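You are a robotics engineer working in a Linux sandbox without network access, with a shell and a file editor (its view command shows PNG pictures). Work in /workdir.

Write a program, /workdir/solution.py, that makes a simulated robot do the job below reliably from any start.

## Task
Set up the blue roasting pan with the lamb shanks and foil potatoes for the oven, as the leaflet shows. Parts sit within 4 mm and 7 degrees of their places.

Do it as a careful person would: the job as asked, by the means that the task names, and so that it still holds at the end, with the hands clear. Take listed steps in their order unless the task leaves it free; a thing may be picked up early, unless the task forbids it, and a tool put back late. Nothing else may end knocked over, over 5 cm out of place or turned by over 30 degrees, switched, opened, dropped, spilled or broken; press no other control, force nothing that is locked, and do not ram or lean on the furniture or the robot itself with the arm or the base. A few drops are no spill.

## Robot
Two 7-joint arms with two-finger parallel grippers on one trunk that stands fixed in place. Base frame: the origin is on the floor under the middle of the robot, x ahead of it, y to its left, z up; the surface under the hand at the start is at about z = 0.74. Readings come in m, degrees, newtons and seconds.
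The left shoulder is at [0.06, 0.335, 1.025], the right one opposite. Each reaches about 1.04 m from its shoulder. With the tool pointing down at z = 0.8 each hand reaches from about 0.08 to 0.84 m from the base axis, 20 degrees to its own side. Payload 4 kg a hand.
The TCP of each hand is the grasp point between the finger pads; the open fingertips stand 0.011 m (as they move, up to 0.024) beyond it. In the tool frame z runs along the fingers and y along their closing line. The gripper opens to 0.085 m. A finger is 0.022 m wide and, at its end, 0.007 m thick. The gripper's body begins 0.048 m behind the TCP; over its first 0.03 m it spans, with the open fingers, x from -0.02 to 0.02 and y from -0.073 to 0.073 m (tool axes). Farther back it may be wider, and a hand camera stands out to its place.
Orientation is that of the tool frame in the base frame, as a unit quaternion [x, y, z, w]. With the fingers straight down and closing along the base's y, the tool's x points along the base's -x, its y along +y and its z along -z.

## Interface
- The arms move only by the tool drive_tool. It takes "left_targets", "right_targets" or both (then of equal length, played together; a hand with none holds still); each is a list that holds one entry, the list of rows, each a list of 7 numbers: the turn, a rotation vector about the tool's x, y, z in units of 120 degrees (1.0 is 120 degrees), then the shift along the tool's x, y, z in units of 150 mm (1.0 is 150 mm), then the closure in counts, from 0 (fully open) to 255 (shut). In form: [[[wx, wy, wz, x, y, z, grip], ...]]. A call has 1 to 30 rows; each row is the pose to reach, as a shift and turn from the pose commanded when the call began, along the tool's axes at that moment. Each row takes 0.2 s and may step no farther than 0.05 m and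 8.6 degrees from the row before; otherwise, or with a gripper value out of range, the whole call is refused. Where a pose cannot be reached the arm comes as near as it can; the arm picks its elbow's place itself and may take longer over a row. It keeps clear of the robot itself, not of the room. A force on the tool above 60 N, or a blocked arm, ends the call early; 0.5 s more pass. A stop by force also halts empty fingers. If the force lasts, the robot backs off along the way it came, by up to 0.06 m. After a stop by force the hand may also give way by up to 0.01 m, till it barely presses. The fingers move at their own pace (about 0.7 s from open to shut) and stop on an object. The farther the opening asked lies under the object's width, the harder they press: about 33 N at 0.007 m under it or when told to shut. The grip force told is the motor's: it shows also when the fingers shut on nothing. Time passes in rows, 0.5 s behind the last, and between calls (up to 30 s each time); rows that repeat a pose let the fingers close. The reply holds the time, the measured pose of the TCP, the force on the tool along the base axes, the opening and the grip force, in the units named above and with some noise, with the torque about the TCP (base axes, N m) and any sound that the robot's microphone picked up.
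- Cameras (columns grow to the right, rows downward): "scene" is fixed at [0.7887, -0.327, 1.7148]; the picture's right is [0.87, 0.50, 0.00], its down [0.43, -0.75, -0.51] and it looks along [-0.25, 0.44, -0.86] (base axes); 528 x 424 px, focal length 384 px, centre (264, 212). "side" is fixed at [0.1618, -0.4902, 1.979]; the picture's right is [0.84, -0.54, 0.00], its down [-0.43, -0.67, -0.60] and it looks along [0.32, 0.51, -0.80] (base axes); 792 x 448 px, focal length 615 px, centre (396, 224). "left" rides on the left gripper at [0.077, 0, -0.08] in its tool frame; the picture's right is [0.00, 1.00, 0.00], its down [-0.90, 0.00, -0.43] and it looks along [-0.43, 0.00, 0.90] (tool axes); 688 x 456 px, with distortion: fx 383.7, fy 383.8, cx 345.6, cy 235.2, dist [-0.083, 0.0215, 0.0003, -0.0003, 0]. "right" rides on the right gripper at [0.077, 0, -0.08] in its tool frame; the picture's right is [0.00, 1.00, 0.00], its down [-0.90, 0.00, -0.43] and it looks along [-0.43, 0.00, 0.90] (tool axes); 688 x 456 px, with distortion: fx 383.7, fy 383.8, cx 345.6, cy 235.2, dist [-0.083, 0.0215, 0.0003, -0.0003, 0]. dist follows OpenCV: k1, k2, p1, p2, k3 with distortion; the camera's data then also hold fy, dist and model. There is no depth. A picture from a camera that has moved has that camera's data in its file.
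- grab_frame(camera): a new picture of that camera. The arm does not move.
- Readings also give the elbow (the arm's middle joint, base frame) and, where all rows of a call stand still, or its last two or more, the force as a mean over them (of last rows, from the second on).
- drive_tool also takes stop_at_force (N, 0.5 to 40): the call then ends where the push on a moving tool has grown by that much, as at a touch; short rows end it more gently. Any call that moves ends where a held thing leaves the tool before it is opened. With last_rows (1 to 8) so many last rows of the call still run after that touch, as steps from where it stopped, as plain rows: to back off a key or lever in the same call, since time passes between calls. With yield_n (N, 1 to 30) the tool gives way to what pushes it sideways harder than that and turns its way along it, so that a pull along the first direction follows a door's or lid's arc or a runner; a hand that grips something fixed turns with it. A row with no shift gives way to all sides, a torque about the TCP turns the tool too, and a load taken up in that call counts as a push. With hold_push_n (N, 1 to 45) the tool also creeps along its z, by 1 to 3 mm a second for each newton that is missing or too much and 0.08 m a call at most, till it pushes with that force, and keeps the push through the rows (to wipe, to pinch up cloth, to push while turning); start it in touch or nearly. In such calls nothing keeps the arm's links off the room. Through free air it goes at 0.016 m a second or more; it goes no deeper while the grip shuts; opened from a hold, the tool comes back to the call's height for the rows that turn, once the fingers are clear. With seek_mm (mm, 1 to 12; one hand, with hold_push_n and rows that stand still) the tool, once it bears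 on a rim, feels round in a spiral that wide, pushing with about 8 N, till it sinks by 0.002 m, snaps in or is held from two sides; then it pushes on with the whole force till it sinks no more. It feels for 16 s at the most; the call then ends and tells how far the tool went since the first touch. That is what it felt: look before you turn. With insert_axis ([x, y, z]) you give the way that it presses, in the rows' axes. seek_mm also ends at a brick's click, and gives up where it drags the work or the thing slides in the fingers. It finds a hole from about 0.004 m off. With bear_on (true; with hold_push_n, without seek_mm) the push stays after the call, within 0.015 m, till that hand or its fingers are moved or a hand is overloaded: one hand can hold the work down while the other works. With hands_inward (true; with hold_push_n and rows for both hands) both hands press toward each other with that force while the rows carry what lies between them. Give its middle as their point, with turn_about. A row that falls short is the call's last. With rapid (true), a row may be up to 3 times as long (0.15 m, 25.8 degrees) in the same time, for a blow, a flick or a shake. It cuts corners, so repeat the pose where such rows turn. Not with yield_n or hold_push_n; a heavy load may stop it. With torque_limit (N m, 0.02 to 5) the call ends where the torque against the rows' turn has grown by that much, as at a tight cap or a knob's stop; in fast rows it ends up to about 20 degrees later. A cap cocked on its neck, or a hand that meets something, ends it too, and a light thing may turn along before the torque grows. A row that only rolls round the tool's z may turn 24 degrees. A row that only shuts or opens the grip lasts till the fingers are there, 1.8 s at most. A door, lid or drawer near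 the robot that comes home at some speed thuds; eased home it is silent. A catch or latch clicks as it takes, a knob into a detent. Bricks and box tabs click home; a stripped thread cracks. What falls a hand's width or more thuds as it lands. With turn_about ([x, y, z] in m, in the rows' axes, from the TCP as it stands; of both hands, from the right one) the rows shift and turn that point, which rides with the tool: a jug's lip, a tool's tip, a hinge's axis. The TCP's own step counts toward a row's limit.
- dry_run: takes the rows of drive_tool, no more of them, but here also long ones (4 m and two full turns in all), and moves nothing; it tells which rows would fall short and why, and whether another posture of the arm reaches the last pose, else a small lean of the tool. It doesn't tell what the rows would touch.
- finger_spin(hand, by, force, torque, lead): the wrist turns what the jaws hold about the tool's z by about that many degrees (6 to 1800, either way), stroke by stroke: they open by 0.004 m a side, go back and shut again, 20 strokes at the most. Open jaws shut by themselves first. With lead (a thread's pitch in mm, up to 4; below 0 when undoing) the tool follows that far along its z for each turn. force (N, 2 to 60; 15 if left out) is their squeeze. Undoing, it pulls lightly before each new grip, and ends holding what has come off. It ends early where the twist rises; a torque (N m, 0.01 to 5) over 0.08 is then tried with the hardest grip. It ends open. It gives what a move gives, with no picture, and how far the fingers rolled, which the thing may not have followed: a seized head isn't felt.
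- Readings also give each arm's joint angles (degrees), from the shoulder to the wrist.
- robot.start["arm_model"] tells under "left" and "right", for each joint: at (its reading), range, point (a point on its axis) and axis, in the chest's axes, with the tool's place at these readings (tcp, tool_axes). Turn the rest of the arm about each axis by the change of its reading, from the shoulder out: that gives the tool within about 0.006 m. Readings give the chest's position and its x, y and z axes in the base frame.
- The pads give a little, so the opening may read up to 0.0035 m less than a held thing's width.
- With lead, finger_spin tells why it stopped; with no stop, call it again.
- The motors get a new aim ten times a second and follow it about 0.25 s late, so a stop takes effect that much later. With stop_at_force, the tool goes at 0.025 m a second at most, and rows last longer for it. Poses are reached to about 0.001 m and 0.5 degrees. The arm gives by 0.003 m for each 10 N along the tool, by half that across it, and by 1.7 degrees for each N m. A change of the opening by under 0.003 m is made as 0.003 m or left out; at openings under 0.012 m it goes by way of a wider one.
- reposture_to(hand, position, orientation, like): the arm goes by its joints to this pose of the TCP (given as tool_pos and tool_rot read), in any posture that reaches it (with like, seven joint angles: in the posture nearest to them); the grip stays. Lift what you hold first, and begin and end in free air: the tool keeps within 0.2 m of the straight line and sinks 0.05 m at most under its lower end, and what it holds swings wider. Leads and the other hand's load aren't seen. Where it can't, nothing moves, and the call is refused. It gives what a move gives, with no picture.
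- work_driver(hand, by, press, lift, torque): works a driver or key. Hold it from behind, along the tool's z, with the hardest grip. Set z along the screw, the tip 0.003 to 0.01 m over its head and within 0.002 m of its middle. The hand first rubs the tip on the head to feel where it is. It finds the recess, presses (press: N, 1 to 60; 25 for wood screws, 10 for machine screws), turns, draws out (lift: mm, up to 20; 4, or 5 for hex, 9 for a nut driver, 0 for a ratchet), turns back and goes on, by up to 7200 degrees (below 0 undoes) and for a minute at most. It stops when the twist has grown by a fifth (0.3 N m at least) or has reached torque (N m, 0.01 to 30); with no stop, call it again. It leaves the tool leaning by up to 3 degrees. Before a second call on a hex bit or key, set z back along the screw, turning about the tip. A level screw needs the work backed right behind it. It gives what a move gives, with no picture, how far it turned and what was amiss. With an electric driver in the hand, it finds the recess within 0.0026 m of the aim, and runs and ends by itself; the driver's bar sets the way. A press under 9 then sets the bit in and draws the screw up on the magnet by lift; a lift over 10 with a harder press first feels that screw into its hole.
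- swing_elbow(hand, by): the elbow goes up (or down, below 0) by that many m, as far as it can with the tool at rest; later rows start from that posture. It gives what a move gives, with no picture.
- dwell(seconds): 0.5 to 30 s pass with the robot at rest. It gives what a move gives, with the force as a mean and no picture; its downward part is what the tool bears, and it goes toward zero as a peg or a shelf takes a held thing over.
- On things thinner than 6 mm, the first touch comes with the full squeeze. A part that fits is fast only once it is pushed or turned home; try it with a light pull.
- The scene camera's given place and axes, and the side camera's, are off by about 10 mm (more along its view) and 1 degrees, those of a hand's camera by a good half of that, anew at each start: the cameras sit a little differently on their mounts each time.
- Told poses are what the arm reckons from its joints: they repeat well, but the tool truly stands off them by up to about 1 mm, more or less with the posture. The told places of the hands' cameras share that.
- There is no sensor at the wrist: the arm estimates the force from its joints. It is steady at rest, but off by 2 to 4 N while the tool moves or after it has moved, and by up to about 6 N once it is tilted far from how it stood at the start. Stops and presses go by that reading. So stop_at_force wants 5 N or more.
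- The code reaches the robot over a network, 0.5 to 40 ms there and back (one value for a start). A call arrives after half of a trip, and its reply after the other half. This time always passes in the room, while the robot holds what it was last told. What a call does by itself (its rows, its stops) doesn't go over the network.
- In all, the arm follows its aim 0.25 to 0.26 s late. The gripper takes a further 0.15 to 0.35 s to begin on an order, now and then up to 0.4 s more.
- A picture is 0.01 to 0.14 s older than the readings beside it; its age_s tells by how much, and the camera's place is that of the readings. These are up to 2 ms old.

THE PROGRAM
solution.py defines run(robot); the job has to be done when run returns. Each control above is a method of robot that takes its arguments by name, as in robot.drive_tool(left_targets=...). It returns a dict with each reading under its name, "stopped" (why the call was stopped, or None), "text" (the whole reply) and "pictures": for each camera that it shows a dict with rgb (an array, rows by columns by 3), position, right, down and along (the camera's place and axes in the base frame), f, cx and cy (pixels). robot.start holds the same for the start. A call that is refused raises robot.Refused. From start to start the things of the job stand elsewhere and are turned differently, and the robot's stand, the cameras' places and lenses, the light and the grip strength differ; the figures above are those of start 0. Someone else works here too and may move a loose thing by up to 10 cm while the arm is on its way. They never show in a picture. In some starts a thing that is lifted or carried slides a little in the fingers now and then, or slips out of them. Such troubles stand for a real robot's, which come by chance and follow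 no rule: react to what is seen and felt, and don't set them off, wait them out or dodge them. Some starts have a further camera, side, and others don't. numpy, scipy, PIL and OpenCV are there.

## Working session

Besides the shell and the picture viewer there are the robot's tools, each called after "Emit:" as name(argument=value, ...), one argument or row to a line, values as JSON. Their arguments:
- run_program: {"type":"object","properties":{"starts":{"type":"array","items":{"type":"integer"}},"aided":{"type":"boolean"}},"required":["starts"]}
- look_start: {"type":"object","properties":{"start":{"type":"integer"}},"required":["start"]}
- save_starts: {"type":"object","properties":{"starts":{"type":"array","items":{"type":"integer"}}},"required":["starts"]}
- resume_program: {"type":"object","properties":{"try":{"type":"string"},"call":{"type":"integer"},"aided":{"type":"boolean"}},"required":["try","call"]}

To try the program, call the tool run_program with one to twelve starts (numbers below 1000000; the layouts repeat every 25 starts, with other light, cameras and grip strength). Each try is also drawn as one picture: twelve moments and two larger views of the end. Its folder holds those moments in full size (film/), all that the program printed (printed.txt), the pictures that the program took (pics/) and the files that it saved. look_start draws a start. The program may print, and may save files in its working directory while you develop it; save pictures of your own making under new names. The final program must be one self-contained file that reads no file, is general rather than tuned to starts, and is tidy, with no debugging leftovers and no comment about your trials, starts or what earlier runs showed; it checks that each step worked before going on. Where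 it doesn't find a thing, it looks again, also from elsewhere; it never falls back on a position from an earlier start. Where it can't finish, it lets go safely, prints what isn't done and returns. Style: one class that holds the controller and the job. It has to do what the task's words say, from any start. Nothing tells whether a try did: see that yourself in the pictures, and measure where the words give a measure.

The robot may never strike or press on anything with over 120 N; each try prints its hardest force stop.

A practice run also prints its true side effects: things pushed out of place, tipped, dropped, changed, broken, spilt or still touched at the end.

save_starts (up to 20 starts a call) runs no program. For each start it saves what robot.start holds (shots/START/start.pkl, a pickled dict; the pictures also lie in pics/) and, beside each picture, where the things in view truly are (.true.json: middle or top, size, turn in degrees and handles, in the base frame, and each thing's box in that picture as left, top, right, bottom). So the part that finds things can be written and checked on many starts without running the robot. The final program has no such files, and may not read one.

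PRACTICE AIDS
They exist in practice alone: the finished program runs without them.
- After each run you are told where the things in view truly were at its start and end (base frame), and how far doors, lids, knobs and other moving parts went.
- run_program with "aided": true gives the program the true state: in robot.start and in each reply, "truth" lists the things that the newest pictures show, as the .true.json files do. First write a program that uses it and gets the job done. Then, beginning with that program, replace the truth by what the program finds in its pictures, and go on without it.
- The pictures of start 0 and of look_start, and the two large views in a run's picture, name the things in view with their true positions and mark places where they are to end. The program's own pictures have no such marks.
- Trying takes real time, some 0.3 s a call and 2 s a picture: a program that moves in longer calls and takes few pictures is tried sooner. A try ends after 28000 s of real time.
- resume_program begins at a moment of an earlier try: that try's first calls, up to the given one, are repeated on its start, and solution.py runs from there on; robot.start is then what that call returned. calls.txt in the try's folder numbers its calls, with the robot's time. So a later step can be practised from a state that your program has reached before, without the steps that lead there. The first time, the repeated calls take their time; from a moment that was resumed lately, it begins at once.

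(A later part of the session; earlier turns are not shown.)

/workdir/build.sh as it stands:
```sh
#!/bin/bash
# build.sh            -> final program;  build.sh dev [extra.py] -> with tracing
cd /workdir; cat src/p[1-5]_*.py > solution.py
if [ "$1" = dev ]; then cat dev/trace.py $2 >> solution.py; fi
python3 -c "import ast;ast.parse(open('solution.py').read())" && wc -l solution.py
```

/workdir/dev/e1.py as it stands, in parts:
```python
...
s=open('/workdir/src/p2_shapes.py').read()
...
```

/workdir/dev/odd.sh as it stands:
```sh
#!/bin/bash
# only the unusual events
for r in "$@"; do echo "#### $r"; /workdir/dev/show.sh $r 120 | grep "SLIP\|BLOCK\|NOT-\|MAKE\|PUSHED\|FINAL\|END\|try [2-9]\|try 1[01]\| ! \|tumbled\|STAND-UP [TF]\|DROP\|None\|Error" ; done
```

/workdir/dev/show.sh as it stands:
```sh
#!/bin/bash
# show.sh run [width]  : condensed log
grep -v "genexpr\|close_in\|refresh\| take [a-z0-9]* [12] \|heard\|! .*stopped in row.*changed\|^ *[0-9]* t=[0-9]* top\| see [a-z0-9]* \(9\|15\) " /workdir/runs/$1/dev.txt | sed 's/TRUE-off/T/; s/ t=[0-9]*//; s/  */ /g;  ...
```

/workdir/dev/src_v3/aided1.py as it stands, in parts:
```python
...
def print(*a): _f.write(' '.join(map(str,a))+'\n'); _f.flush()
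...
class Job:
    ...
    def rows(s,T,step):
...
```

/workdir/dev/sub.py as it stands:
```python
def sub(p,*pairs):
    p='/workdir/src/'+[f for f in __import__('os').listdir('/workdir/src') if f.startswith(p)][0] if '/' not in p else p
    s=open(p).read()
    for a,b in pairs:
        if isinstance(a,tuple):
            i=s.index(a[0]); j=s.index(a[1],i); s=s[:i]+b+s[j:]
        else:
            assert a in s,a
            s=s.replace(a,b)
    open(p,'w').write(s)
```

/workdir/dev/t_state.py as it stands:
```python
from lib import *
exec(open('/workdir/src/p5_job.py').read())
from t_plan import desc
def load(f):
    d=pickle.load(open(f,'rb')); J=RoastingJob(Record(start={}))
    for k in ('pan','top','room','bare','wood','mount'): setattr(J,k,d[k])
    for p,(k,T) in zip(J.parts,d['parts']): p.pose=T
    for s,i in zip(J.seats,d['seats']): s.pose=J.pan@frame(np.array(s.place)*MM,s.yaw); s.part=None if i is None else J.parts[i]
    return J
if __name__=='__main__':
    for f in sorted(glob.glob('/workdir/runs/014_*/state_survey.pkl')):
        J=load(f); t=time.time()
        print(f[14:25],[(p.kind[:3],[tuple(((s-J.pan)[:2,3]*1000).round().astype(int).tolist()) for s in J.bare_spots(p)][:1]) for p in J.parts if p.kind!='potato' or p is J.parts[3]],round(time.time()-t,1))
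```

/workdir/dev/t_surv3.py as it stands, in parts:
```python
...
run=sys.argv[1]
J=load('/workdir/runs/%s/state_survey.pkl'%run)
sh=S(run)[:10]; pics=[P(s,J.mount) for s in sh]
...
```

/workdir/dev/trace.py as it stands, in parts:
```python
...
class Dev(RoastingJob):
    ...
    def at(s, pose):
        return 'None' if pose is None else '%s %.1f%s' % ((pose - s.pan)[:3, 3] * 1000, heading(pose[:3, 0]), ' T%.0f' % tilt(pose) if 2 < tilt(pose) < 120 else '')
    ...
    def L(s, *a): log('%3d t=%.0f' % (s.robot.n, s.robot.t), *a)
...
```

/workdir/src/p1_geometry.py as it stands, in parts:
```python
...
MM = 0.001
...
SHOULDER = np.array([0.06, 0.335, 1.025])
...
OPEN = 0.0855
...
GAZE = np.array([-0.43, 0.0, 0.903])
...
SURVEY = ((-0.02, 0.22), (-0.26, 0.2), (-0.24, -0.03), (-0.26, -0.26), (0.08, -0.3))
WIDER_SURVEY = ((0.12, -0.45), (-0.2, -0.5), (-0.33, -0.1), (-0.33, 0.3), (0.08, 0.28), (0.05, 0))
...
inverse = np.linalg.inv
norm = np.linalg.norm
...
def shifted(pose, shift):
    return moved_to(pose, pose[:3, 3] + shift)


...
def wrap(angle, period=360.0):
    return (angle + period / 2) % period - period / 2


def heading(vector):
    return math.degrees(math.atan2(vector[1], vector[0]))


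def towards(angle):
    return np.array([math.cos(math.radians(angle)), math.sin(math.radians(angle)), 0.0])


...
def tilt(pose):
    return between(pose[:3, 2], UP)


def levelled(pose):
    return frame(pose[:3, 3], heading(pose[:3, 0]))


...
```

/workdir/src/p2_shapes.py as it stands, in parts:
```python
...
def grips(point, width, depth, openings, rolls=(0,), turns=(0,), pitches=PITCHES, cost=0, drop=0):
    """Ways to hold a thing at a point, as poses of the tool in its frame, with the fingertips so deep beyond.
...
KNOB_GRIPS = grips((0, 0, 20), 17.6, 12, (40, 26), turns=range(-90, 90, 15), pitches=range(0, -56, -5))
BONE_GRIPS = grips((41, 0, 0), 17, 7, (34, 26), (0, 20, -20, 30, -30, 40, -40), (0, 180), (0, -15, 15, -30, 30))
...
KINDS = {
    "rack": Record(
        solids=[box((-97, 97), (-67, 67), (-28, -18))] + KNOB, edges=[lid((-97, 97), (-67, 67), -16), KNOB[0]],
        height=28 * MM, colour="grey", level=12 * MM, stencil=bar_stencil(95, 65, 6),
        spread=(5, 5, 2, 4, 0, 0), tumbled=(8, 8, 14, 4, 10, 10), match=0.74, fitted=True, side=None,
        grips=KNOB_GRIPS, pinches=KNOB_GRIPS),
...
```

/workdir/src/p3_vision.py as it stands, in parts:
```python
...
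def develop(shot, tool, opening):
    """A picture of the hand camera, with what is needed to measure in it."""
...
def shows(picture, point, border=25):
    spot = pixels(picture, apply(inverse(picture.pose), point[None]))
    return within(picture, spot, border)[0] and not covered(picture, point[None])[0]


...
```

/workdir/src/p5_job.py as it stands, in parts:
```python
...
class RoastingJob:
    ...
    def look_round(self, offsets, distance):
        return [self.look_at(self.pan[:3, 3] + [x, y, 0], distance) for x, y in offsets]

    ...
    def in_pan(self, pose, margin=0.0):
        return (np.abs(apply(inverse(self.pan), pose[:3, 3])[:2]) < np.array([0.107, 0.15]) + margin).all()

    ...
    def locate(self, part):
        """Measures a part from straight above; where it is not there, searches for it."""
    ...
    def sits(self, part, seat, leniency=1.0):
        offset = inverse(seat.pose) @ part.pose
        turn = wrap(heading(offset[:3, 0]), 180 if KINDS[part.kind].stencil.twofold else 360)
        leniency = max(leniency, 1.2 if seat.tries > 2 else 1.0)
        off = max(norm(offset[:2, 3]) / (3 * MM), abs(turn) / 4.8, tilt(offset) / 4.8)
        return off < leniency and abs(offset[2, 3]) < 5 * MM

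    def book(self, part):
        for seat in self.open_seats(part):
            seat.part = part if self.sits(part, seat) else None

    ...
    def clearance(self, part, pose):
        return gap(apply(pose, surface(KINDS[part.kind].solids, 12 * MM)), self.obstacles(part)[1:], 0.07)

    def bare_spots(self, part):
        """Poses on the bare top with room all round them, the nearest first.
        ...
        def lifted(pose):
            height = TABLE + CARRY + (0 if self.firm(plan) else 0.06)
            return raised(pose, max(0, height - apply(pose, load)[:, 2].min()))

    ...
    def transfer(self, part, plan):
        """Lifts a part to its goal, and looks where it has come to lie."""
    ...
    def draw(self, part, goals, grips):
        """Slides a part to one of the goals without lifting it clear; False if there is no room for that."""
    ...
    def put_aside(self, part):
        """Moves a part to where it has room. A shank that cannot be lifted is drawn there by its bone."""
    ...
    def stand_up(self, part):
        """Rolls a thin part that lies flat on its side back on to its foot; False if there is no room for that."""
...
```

View /workdir/view/a.png

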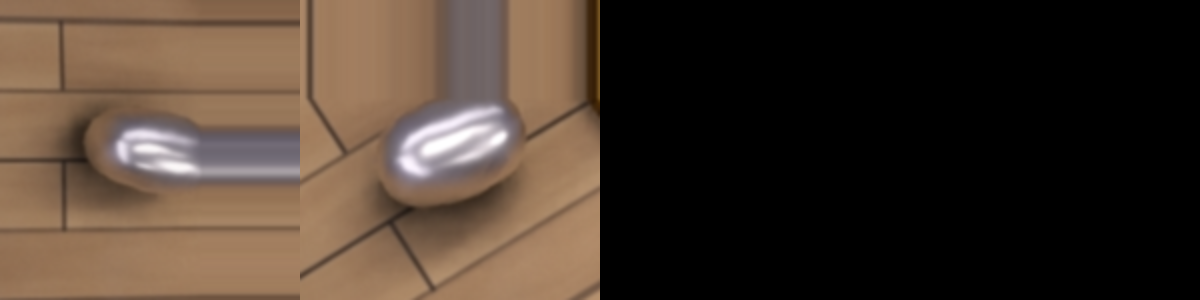

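```bash
cd /workdir/dev; cat > t_cover.py <<'EOF'
from t_state import *
class Fake(RoastingJob):
    def travel(s,goal,load=None): s.g=goal
    def snap(s):
        R=s.g[:3,:3]; return develop(dict(rgb=np.zeros((456,688,3)),right=R@[0,1,0],down=R@[-.903,0,-.43],along=R@GAZE,f=383.,cx=345,cy=235,dist=[-.083,.0215,0,0,0]),s.g,OPEN)
sets=[SURVEY,((-0.02, 0.24), (-0.26, 0.24), (-0.24, -0.03), (-0.28, -0.28), (-0.1,-0.38), (0.12, -0.3)), WIDER_SURVEY]
for run in ('024_start204','024_start224','019_start9'):
  J=load('/workdir/runs/%s/state_survey.pkl'%run); J.__class__=Fake; rows=[]
  for off in sets:
    pics=J.look_round(off,0.4); out=[]
    for x in np.arange(.28,-.45,-.04):
        out.append(''.join('P' if abs(x)<.11 and abs(y)<.15 else ' ' if x>.15 and (y>-.215 or y<-.51) else str(min(9,sum(all(shows(p,J.pan[:3,3]+[x+a,y+b,.02],8) for a,b in((0,0),(.025,0),(-.025,0),(0,.025),(0,-.025))) for p in pics))).replace('0','.') for y in np.arange(.38,-.56,-.03)))
    rows.append(out)
  print(run); print('\n'.join(' | '.join(r) for r in zip(*rows)))
EOF
timeout 300 python3 t_cover.py
```

```text
024_start204
                    11111.....   |                     111111111.   |                     1111111111  
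                    111111111.   |                     2211111111   |                     2222111111  
                    1111111111   |                     2222111111   |                     2222111111  
                    1111111111   |                     2222221111   |                     1112112221  
11111111111122221111111111111111 | 111111111111111..122222222221111 | 11222222221122111111111112222211
11111111PPPPPPPPPP.1111111111111 | 11111111PPPPPPPPPP22222222222111 | 11222222PPPPPPPPPP11111222222221
11111111PPPPPPPPPP12111111111111 | 11111122PPPPPPPPPP23222222222221 | 11223322PPPPPPPPPP11113322222222
11111112PPPPPPPPPP12211111111111 | 11111222PPPPPPPPPP33332222111222 | 11233331PPPPPPPPPP..122322222211
11122333PPPPPPPPPP33333221...111 | 11133333PPPPPPPPPP23344431111122 | ..332222PPPPPPPPPP...11112222111
11133333PPPPPPPPPP2333333.....11 | 12233333PPPPPPPPPP22223441111111 | .1222223PPPPPPPPPP......11121111
1113333333323333322222233111.... | 21233333333223332222233332211111 | 11122112223322222.........111111
111233333333333333222222211111.. | 11133333333233222222333332222111 | 11111112222211111111111...111111
11122333222211111222222221111111 | 11123333221111111223333332221221 | 11111122211111111111111122222111
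11122222222111111122222221111111 | 11123222211111111122233332211122 | 11111121111111111111112222222111
11122222112111111221122221111111 | 11122222111111111121122332111112 | 11111121111111111111111222221111
11122211111211112211112221111111 | 11122211111111111211112222111111 | 1111122211.11111111111111222111.
111111111112211221111111.1111111 | 11111111111211122111111111111111 | 1111111111..11111111111111211...
11...111111111111211111...111111 | 1...111111.1111112111111..111111 | 1111111111..11111111..111111....
1.....111..........111.....1111. | .....111...........1111....11111 | 111111111...1111111....1111.....
024_start224
                    11111.....   |                     1111111111   |                     1111111111  
                    11111111..   |                     2211111111   |                     2222111111  
                    1111111111   |                     2222111111   |                     2222111111  
                    1111111111   |                     2222221111   |                     1112112221  
1111111111112222.111111111111111 | 111111111111111..112222222221111 | 11222222222222211111111112222211
11111111PPPPPPPPPP.1111111111111 | 11111111PPPPPPPPPP22222222222111 | 11222222PPPPPPPPPP11111222222221
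11111111PPPPPPPPPP12111111111111 | 11111111PPPPPPPPPP33322222222221 | 11222222PPPPPPPPPP11113322222222
11112221PPPPPPPPPP22221111111111 | 11112232PPPPPPPPPP33332222112222 | 11222322PPPPPPPPPP..222322222211
11112233PPPPPPPPPP2222221....111 | 11113333PPPPPPPPPP11233321111122 | .1112222PPPPPPPPPP...22212222111
11123333PPPPPPPPPP23333331....11 | 11223333PPPPPPPPPP22224432111112 | ..222222PPPPPPPPPP......11121111
111233333332333322222233221....1 | 11223333332233322222233333211111 | .1221112233322222.........111111
11123333333433333222222221111... | 11133333333233332222333332222111 | 111111122222211111111.....111111
11123333222222222322222221111111 | 11133332222212211223333332222221 | 11111122222221111111111121111111
11122222222111111122222221111111 | 11132222221111111122233332211122 | 11111122211111111111112222222111
11122211112111111222222221111111 | 11122211111111111122222332111112 | 11111221111111111111111222222111
11111111112111112211122221111111 | 11111111111111111211122222111112 | 11111112....1111111111111222111.
11..1111112211122111111211111111 | 1.111111112211122111111221111111 | 111111111...11111111111111221...
1....111112211111111111...111111 | ....11111111111111111111..111111 | 1111111111..1111111111111111....
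.....1111.......1..111.....1111. | ....1111........1..1111....11111 | 111111111..11111111...11111.....
019_start9
                    11111.....   |                     1111111111   |                     2221111111  
                    1111111111   |                     1111111111   |                     2221111111  
                    1111111111   |                     2211111111   |                     2221111111  
                    1111111111   |                     2222111111   |                     1122122111  
11111111121122221111111111111111 | 1111111211112221.122222222211111 | 12222222211111111111111122222111
11111111PPPPPPPPPP11111111111111 | 11111122PPPPPPPPPP12222222222111 | 11222222PPPPPPPPPP11111222222211
11111112PPPPPPPPPP.1112111111111 | 11111222PPPPPPPPPP12223222211222 | 11233222PPPPPPPPPP...12322222222
11111222PPPPPPPPPP222221111..111 | 11112222PPPPPPPPPP33333222111122 | 11333332PPPPPPPPPP...12222222211
11112222PPPPPPPPPP33332211....11 | 11222222PPPPPPPPPP44443321111111 | .1233332PPPPPPPPPP..111122222211
11122223PPPPPPPPPP33333321...... | 12222223PPPPPPPPPP22233332111111 | 11133222PPPPPPPPPP...11111122111
122333333333433322222223211111.. | 22333333333323222222223322221111 | 11122111111211111211111112211111
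21223333333322222222222221111111 | 11223333331122222222233332222221 | 11111222222111111111111111211111
11222333222222222222222221111111 | 11222333211122222222333332222122 | 11111222111111111111111112211111
11122222222222111221112221111111 | 11122322221122211221123332221112 | 11111221111111111111111122211111
11122222222211111111111111111111 | 11122222222111111111111222211111 | 11111221111111111111111222211111
11122222211222111211111111111111 | 11122222211221111111111111211111 | 1111122221111111111111112221111.
1111222111112111122111111..11111 | 11112221111.11111221111111111111 | 111111222211111111111...112211..
111.1111111.111122211111....1111 | 11..121111..1111222111111...1111 | 1111112221..11111111.......11...
11.....111..11......111.......1. | 1.....111...11.....11111.....111 | 111111221....1111111............
```

```bash
cd /workdir/dev; cat > e.py <<'EOF'
from sub import sub
sub('p1',
("SURVEY = ((-0.02, 0.22), (-0.26, 0.2), (-0.24, -0.03), (-0.26, -0.26), (0.08, -0.3))","SURVEY = ((-0.02, 0.24), (-0.26, 0.24), (-0.24, -0.03), (-0.28, -0.28), (-0.1, -0.38), (0.12, -0.3))"),
("pose[2, 2] < -0.5","pose[2, 2] < -0.3"),
("LIKELY = 0.72\n","LIKELY = 0.72\nSNUG = 2.2 * MM\nFAIR = 3.0 * MM\n"))
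sub('p2',
("pitches=range(0, -56, -5))\n","pitches=range(0, -46, -5))\nFAR_KNOB_GRIPS = grips((0, 0, 20), 17.6, 12, (40, 26), turns=range(-90, 90, 15), pitches=range(-40, -71, -5))\n"),
("grips=KNOB_GRIPS, pinches=KNOB_GRIPS),","grips=KNOB_GRIPS, pinches=KNOB_GRIPS, drags=FAR_KNOB_GRIPS),"),
("PINCH_ROLLS, (0, 180), cost=x + 4)]),","PINCH_ROLLS, (0, 180), cost=x + 4)],\n        drags=BONE_GRIPS),"),
("(0, 5, -5), (90,), cost=40)),","(0, 5, -5), (90,), cost=40),\n        drags=()),"),
("pinches=()),","pinches=(), drags=()),"),
("# pinches: ways to slide it home within the pan.","# pinches: ways to slide it home within the pan; drags: ways to draw it over the top where it cannot be lifted."))
sub('p5',
(("    def sits(","    def book("),'''    def sits(self, part, seat, limit):
        """Whether a part is within this distance of its seat, and within a matching angle."""
        offset = inverse(seat.pose) @ part.pose
        turn = wrap(heading(offset[:3, 0]), 180 if KINDS[part.kind].stencil.twofold else 360)
        off = max(norm(offset[:2, 3]), abs(turn) * 0.55 * MM, tilt(offset) * 0.45 * MM)
        return off < limit and abs(offset[2, 3]) < 5 * MM

'''),
("self.sits(part, seat) else None","self.sits(part, seat, SNUG if seat.tries < 4 else FAIR) else None"),
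("self.sits(part, seat, 1.2)","self.sits(part, seat, FAIR + 0.2 * MM)"),
("if seat.tries > 10:","if seat.tries > 14:"),
(("    def put_aside(","    def stand_up("),'''    def put_aside(self, part):
        """Moves a part to where it has room. One that cannot be lifted is drawn to where it has more, or is nearer."""
        plan = self.plan(part, self.bare_spots(part))
        if plan:
            self.transfer(part, plan)
            return True
        if not KINDS[part.kind].drags or self.in_pan(part.pose):
            return False
        ways = [[shifted(levelled(part.pose), distance * towards(angle)) for distance in (0.03, 0.06, 0.09)]
                for angle in range(-180, 180, 45)]
        goals = [way[-1] for way in ways if min(self.clearance(part, pose) for pose in way) > -2 * MM]
        goals.sort(key=lambda goal: 0.4 * norm(goal[:3, 3] - SHOULDER) - self.clearance(part, goal))
        return any(self.draw(part, [goal], KINDS[part.kind].drags) for goal in goals[:3])

'''))
EOF
python3 e.py; cat > x_far.py <<'EOF'
_survey=Dev.survey
def survey(s):
    _survey(s); rack=s.parts[0]; s.locate(rack)
    s.L('TEST push rack out', s.draw(rack,[shifted(rack.pose,[0.03,-0.075,0])],FAR_KNOB_GRIPS), s.at(rack.pose))
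    s.seats=s.seats[:4]
Dev.survey=survey
EOF
cd ..; ./build.sh dev dev/x_far.py
```

```text
1561 solution.py
```

Emit:
run_program(
  starts=[324,311],
  aided=true,
)

```text
start 324: the program ran to its end; ended at 207 s after 115 calls; force stops 0; side effects: none; picture: runs/025_start324/film.png
truly, at the start (base frame, m): pan divider middle [0.547, 0.325, 0.762], turned 10.0 degrees; bone rest middle [0.429, 0.426, 0.761], turned -159.0 degrees; potato rack middle [0.908, -0.023, 0.768], turned 73.0 degrees; lamb shank middle [0.735, 0.652, 0.779], turned 1.0 degrees; lamb shank middle [0.484, 0.656, 0.769], turned 119.0 degrees; foil-wrapped potato middle [0.662, -0.068, 0.764], turned 146.0 degrees; foil-wrapped potato middle [0.49, 0.01, 0.764], turned -9.0 degrees; foil-wrapped potato middle [0.6, 0.078, 0.764], turned 5.0 degrees; foil-wrapped potato middle [0.439, 0.252, 0.764], turned 152.0 degrees; inner crown middle [0.563, -0.497, 0.748], turned -90.0 degrees; flame cap middle [0.558, -0.583, 0.747], turned -90.0 degrees; gas jet middle [0.565, -0.37, 0.749], turned -90.0 degrees; gas knob middle [0.563, -0.31, 0.752], turned -90.0 degrees; ring cover middle [0.666, -0.615, 0.746], turned -90.0 degrees; gas ring body middle [0.752, -0.425, 0.778], turned -90.0 degrees; pot support middle [0.619, -0.729, 0.787], turned -90.0 degrees
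truly, at the end (base frame, m): pan divider middle [0.731, 0.315, 0.767], turned 90.0 degrees; bone rest middle [0.775, 0.391, 0.766], turned -90.0 degrees; potato rack middle [0.73, 0.238, 0.773], turned 90.0 degrees; lamb shank middle [0.729, 0.424, 0.774], turned 0.0 degrees; lamb shank middle [0.484, 0.656, 0.769], turned 119.0 degrees; foil-wrapped potato middle [0.662, -0.068, 0.764], turned 146.0 degrees; foil-wrapped potato middle [0.49, 0.01, 0.764], turned -9.0 degrees; foil-wrapped potato middle [0.6, 0.078, 0.764], turned 5.0 degrees; foil-wrapped potato middle [0.439, 0.252, 0.764], turned 152.0 degrees; gas jet middle [0.565, -0.37, 0.749], turned -90.0 degrees; gas knob middle [0.563, -0.31, 0.752], turned -90.0 degrees; blue roasting pan middle [0.73, 0.315, 0.766], turned -90.0 degrees
The pan is set up as the leaflet shows.

start 311: the program ran to its end; ended at 221 s after 122 calls; force stops 0; side effects: none; picture: runs/025_start311/film.png
truly, at the start (base frame, m): pan divider middle [0.501, 0.398, 0.762], turned -146.0 degrees; bone rest middle [0.504, 0.565, 0.761], turned -91.0 degrees; potato rack middle [0.886, -0.041, 0.768], turned -90.0 degrees; lamb shank middle [0.729, 0.642, 0.779], turned -2.0 degrees; lamb shank middle [0.713, 0.547, 0.779], turned -3.0 degrees; foil-wrapped potato middle [0.516, 0.157, 0.764], turned 2.0 degrees; foil-wrapped potato middle [0.457, 0.244, 0.764], turned -5.0 degrees; foil-wrapped potato middle [0.609, -0.059, 0.764], turned -27.0 degrees; foil-wrapped potato middle [0.709, -0.007, 0.764], turned 92.0 degrees; inner crown middle [0.563, -0.497, 0.748], turned -90.0 degrees; flame cap middle [0.558, -0.583, 0.747], turned -90.0 degrees; gas jet middle [0.565, -0.37, 0.749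], turned -90.0 degrees; ring cover middle [0.666, -0.615, 0.746], turned -90.0 degrees; pot support middle [0.619, -0.729, 0.787], turned -90.0 degrees; gas knob middle [0.563, -0.31, 0.752], turned -90.0 degrees; gas ring body middle [0.752, -0.425, 0.778], turned -90.0 degrees
truly, at the end (base frame, m): pan divider middle [0.73, 0.314, 0.767], turned -90.0 degrees; bone rest middle [0.777, 0.392, 0.766], turned -90.0 degrees; potato rack middle [0.731, 0.237, 0.773], turned -90.0 degrees; lamb shank middle [0.73, 0.424, 0.774], turned 0.0 degrees; lamb shank middle [0.713, 0.547, 0.779], turned -3.0 degrees; foil-wrapped potato middle [0.516, 0.157, 0.764], turned 2.0 degrees; foil-wrapped potato middle [0.457, 0.244, 0.764], turned -5.0 degrees; foil-wrapped potato middle [0.609, -0.059, 0.764], turned -27.0 degrees; foil-wrapped potato middle [0.709, -0.007, 0.764], turned 92.0 degrees; blue roasting pan middle [0.73, 0.315, 0.766], turned -90.0 degrees; gas knob middle [0.563, -0.31, 0.752], turned -90.0 degrees
The pan is set up as the leaflet shows.
```

```bash
cd /workdir; for r in 025_start324 025_start311; do dev/show.sh $r 130 | grep -v "see \(pot\|sha\|res\|div\)" | grep -i "rack\|TEST\|!\|END" | cut -c1-125; done
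```

```text
 25 see rack0 11 0.72 [177.5 -336.9 23.5] 163.6 m0.87 other 0.44 T [-1.5 0.1 -0.5] -1 tilt 0
 27 see rack0 1 1.0 [177.3 -337.2 22.6] 163.7 m0.95 other 0.43 T [-1.6 -0.2 0.4] -1 tilt 0
 27 refine rack0 1 [177.3 -337.2 23.] 163.7 m0.95 T [-1.7 -0.2 0.] -1 tilt 0
 27 take rack0 c24 d0 x0 w18 o40 r40 (52,-12) -> [207.3 -412.2 23.] 163.7
 38 see rack0 1 1.0 [207.8 -412.3 22.5] 163.5 m0.93 other 0.38 T [-1.2 -0.2 0.5] -1 tilt 0
 38 refine rack0 1 [207.7 -412.3 23.] 163.5 m0.92 T [-1.3 -0.2 0.] -1 tilt 0
 38 TEST push rack out True [207.7 -412.3 23.] 163.5
 68 == seat rack (0, -77, 28) try 1 cpu 14
 70 see rack0 1 1.0 [207.7 -412.2 22.4] 163.5 m0.93 other 0.38 T [-1.2 -0.1 0.6] -1 tilt 0
 70 refine rack0 1 [207.6 -412.2 23.] 163.5 m0.92 T [-1.3 -0.2 0.] -1 tilt 0
 70 MAKE-WAY rack0
 70 take rack0 c24 d0 x0 w18 o40 r40 (52,-12) -> [144. -348.6 23.] 163.5
 81 see rack0 1 1.0 [144.7 -350.6 23.] 163.0 m0.96 other 0.46 T [-0.2 -0.2 0.] 0 tilt 0
 81 refine rack0 1 [144.6 -350.7 23.] 163.0 m0.95 T [-0.3 -0.3 0.] 0 tilt 0
 81 == seat rack (0, -77, 28) try 2 cpu 16
 81 take rack0 c16 d0 x0 w18 o40 r40 (34,-9) -> [0.3 -77. 28.] -179.8
 94 see rack0 1 1.0 [-0.2 -77. 28.] -180.0 m0.94 other 0.59 T [-1.1 -0.5 -0.] -0 tilt 0
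 94 refine rack0 1 [-0.4 -77. 28.] -180.0 m0.93 T [-1.3 -0.5 -0.] -0 tilt 0
 94 SEATED rack0 (0, -77, 28) [-0.7 -0. 0.] T [0.6 0.5 0.] -0 tilt 0
END t 206.6 calls 115 pics 30 open 0 tries [1, 1, 2, 1]
 25 see rack0 11 0.72 [156.2 -356. 24.6] -0.1 m0.91 other 0.52 T [0.1 0. -1.6] 0 tilt 0
 27 see rack0 1 1.0 [156.1 -355.5 23.7] -0.1 m0.94 other 0.52 T [0.2 -0.4 -0.7] 0 tilt 0
 27 refine rack0 1 [156.1 -355.5 23.] -0.2 m0.92 T [0.1 -0.4 0.] 0 tilt 0
 27 take rack0 c22 d0 x0 w18 o40 r40 (42,-23) -> [186.1 -430.5 23.] -0.2
 38 see rack0 1 1.0 [186.5 -430.4 23.5] -0.2 m0.94 other 0.58 T [0.7 -0.5 -0.5] 0 tilt 0
 38 refine rack0 1 [186.6 -430.6 23.] -0.2 m0.92 T [0.6 -0.4 0.] 0 tilt 0
 38 TEST push rack out True [186.6 -430.6 23.] -0.2
 68 == seat rack (0, -77, 28) try 1 cpu 14
 70 see rack0 1 1.0 [186.7 -430.6 23.7] -0.2 m0.93 other 0.51 T [0.6 -0.3 -0.7] 0 tilt 0
 70 refine rack0 1 [186.7 -430.7 23.] -0.2 m0.91 T [0.5 -0.3 0.] 0 tilt 0
 70 MAKE-WAY rack0
 70 take rack0 c24 d0 x0 w18 o40 r40 (45,-24) -> [186.7 -340.7 23.] -0.2
 81 see rack0 1 1.0 [186.7 -341. 23.6] -0.7 m0.94 other 0.55 T [0.5 -1. -0.6] -0 tilt 0
 81 refine rack0 1 [186.8 -341. 23.] -0.8 m0.93 T [0.5 -1. 0.] -0 tilt 0
 81 == seat rack (0, -77, 28) try 2 cpu 16
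 81 take rack0 c20 d0 x0 w18 o40 r40 (43,-11) -> [-0.1 -77. 28.] -0.1
 94 see rack0 1 1.0 [0.2 -78.2 28.8] -0.2 m0.93 other 0.60 T [1. 0.2 -0.8] 0 tilt 0
 94 refine rack0 1 [0.2 -78.2 28.8] -0.2 m0.93 T [1. 0.2 -0.8] 0 tilt 0
 94 SEATED rack0 (0, -77, 28) [0.3 -1.2 0.8] T [1.3 -0.9 0.] 0 tilt 0
END t 221.2 calls 122 pics 31 open 0 tries [1, 1, 2, 2]
```

```bash
cd /workdir; ./build.sh dev; cat > dev/o2.sh <<'EOF'
#!/bin/bash
cd /workdir; dev/odd.sh $(cd runs; ls -d $1_*) | grep -v "held thing left\|== seat\|first touch" | sed 's/SLIPPED.*/SLIP/; s/ drive_tool.*//' | cut -c1-125 | awk '/^####/{printf "\n%s",$2; next} /^FINAL|^END/{printf "\n   %s",$0; next} {printf " |%s",$0}'; echo
EOF
chmod +x dev/o2.sh
```

```text
1555 solution.py
```

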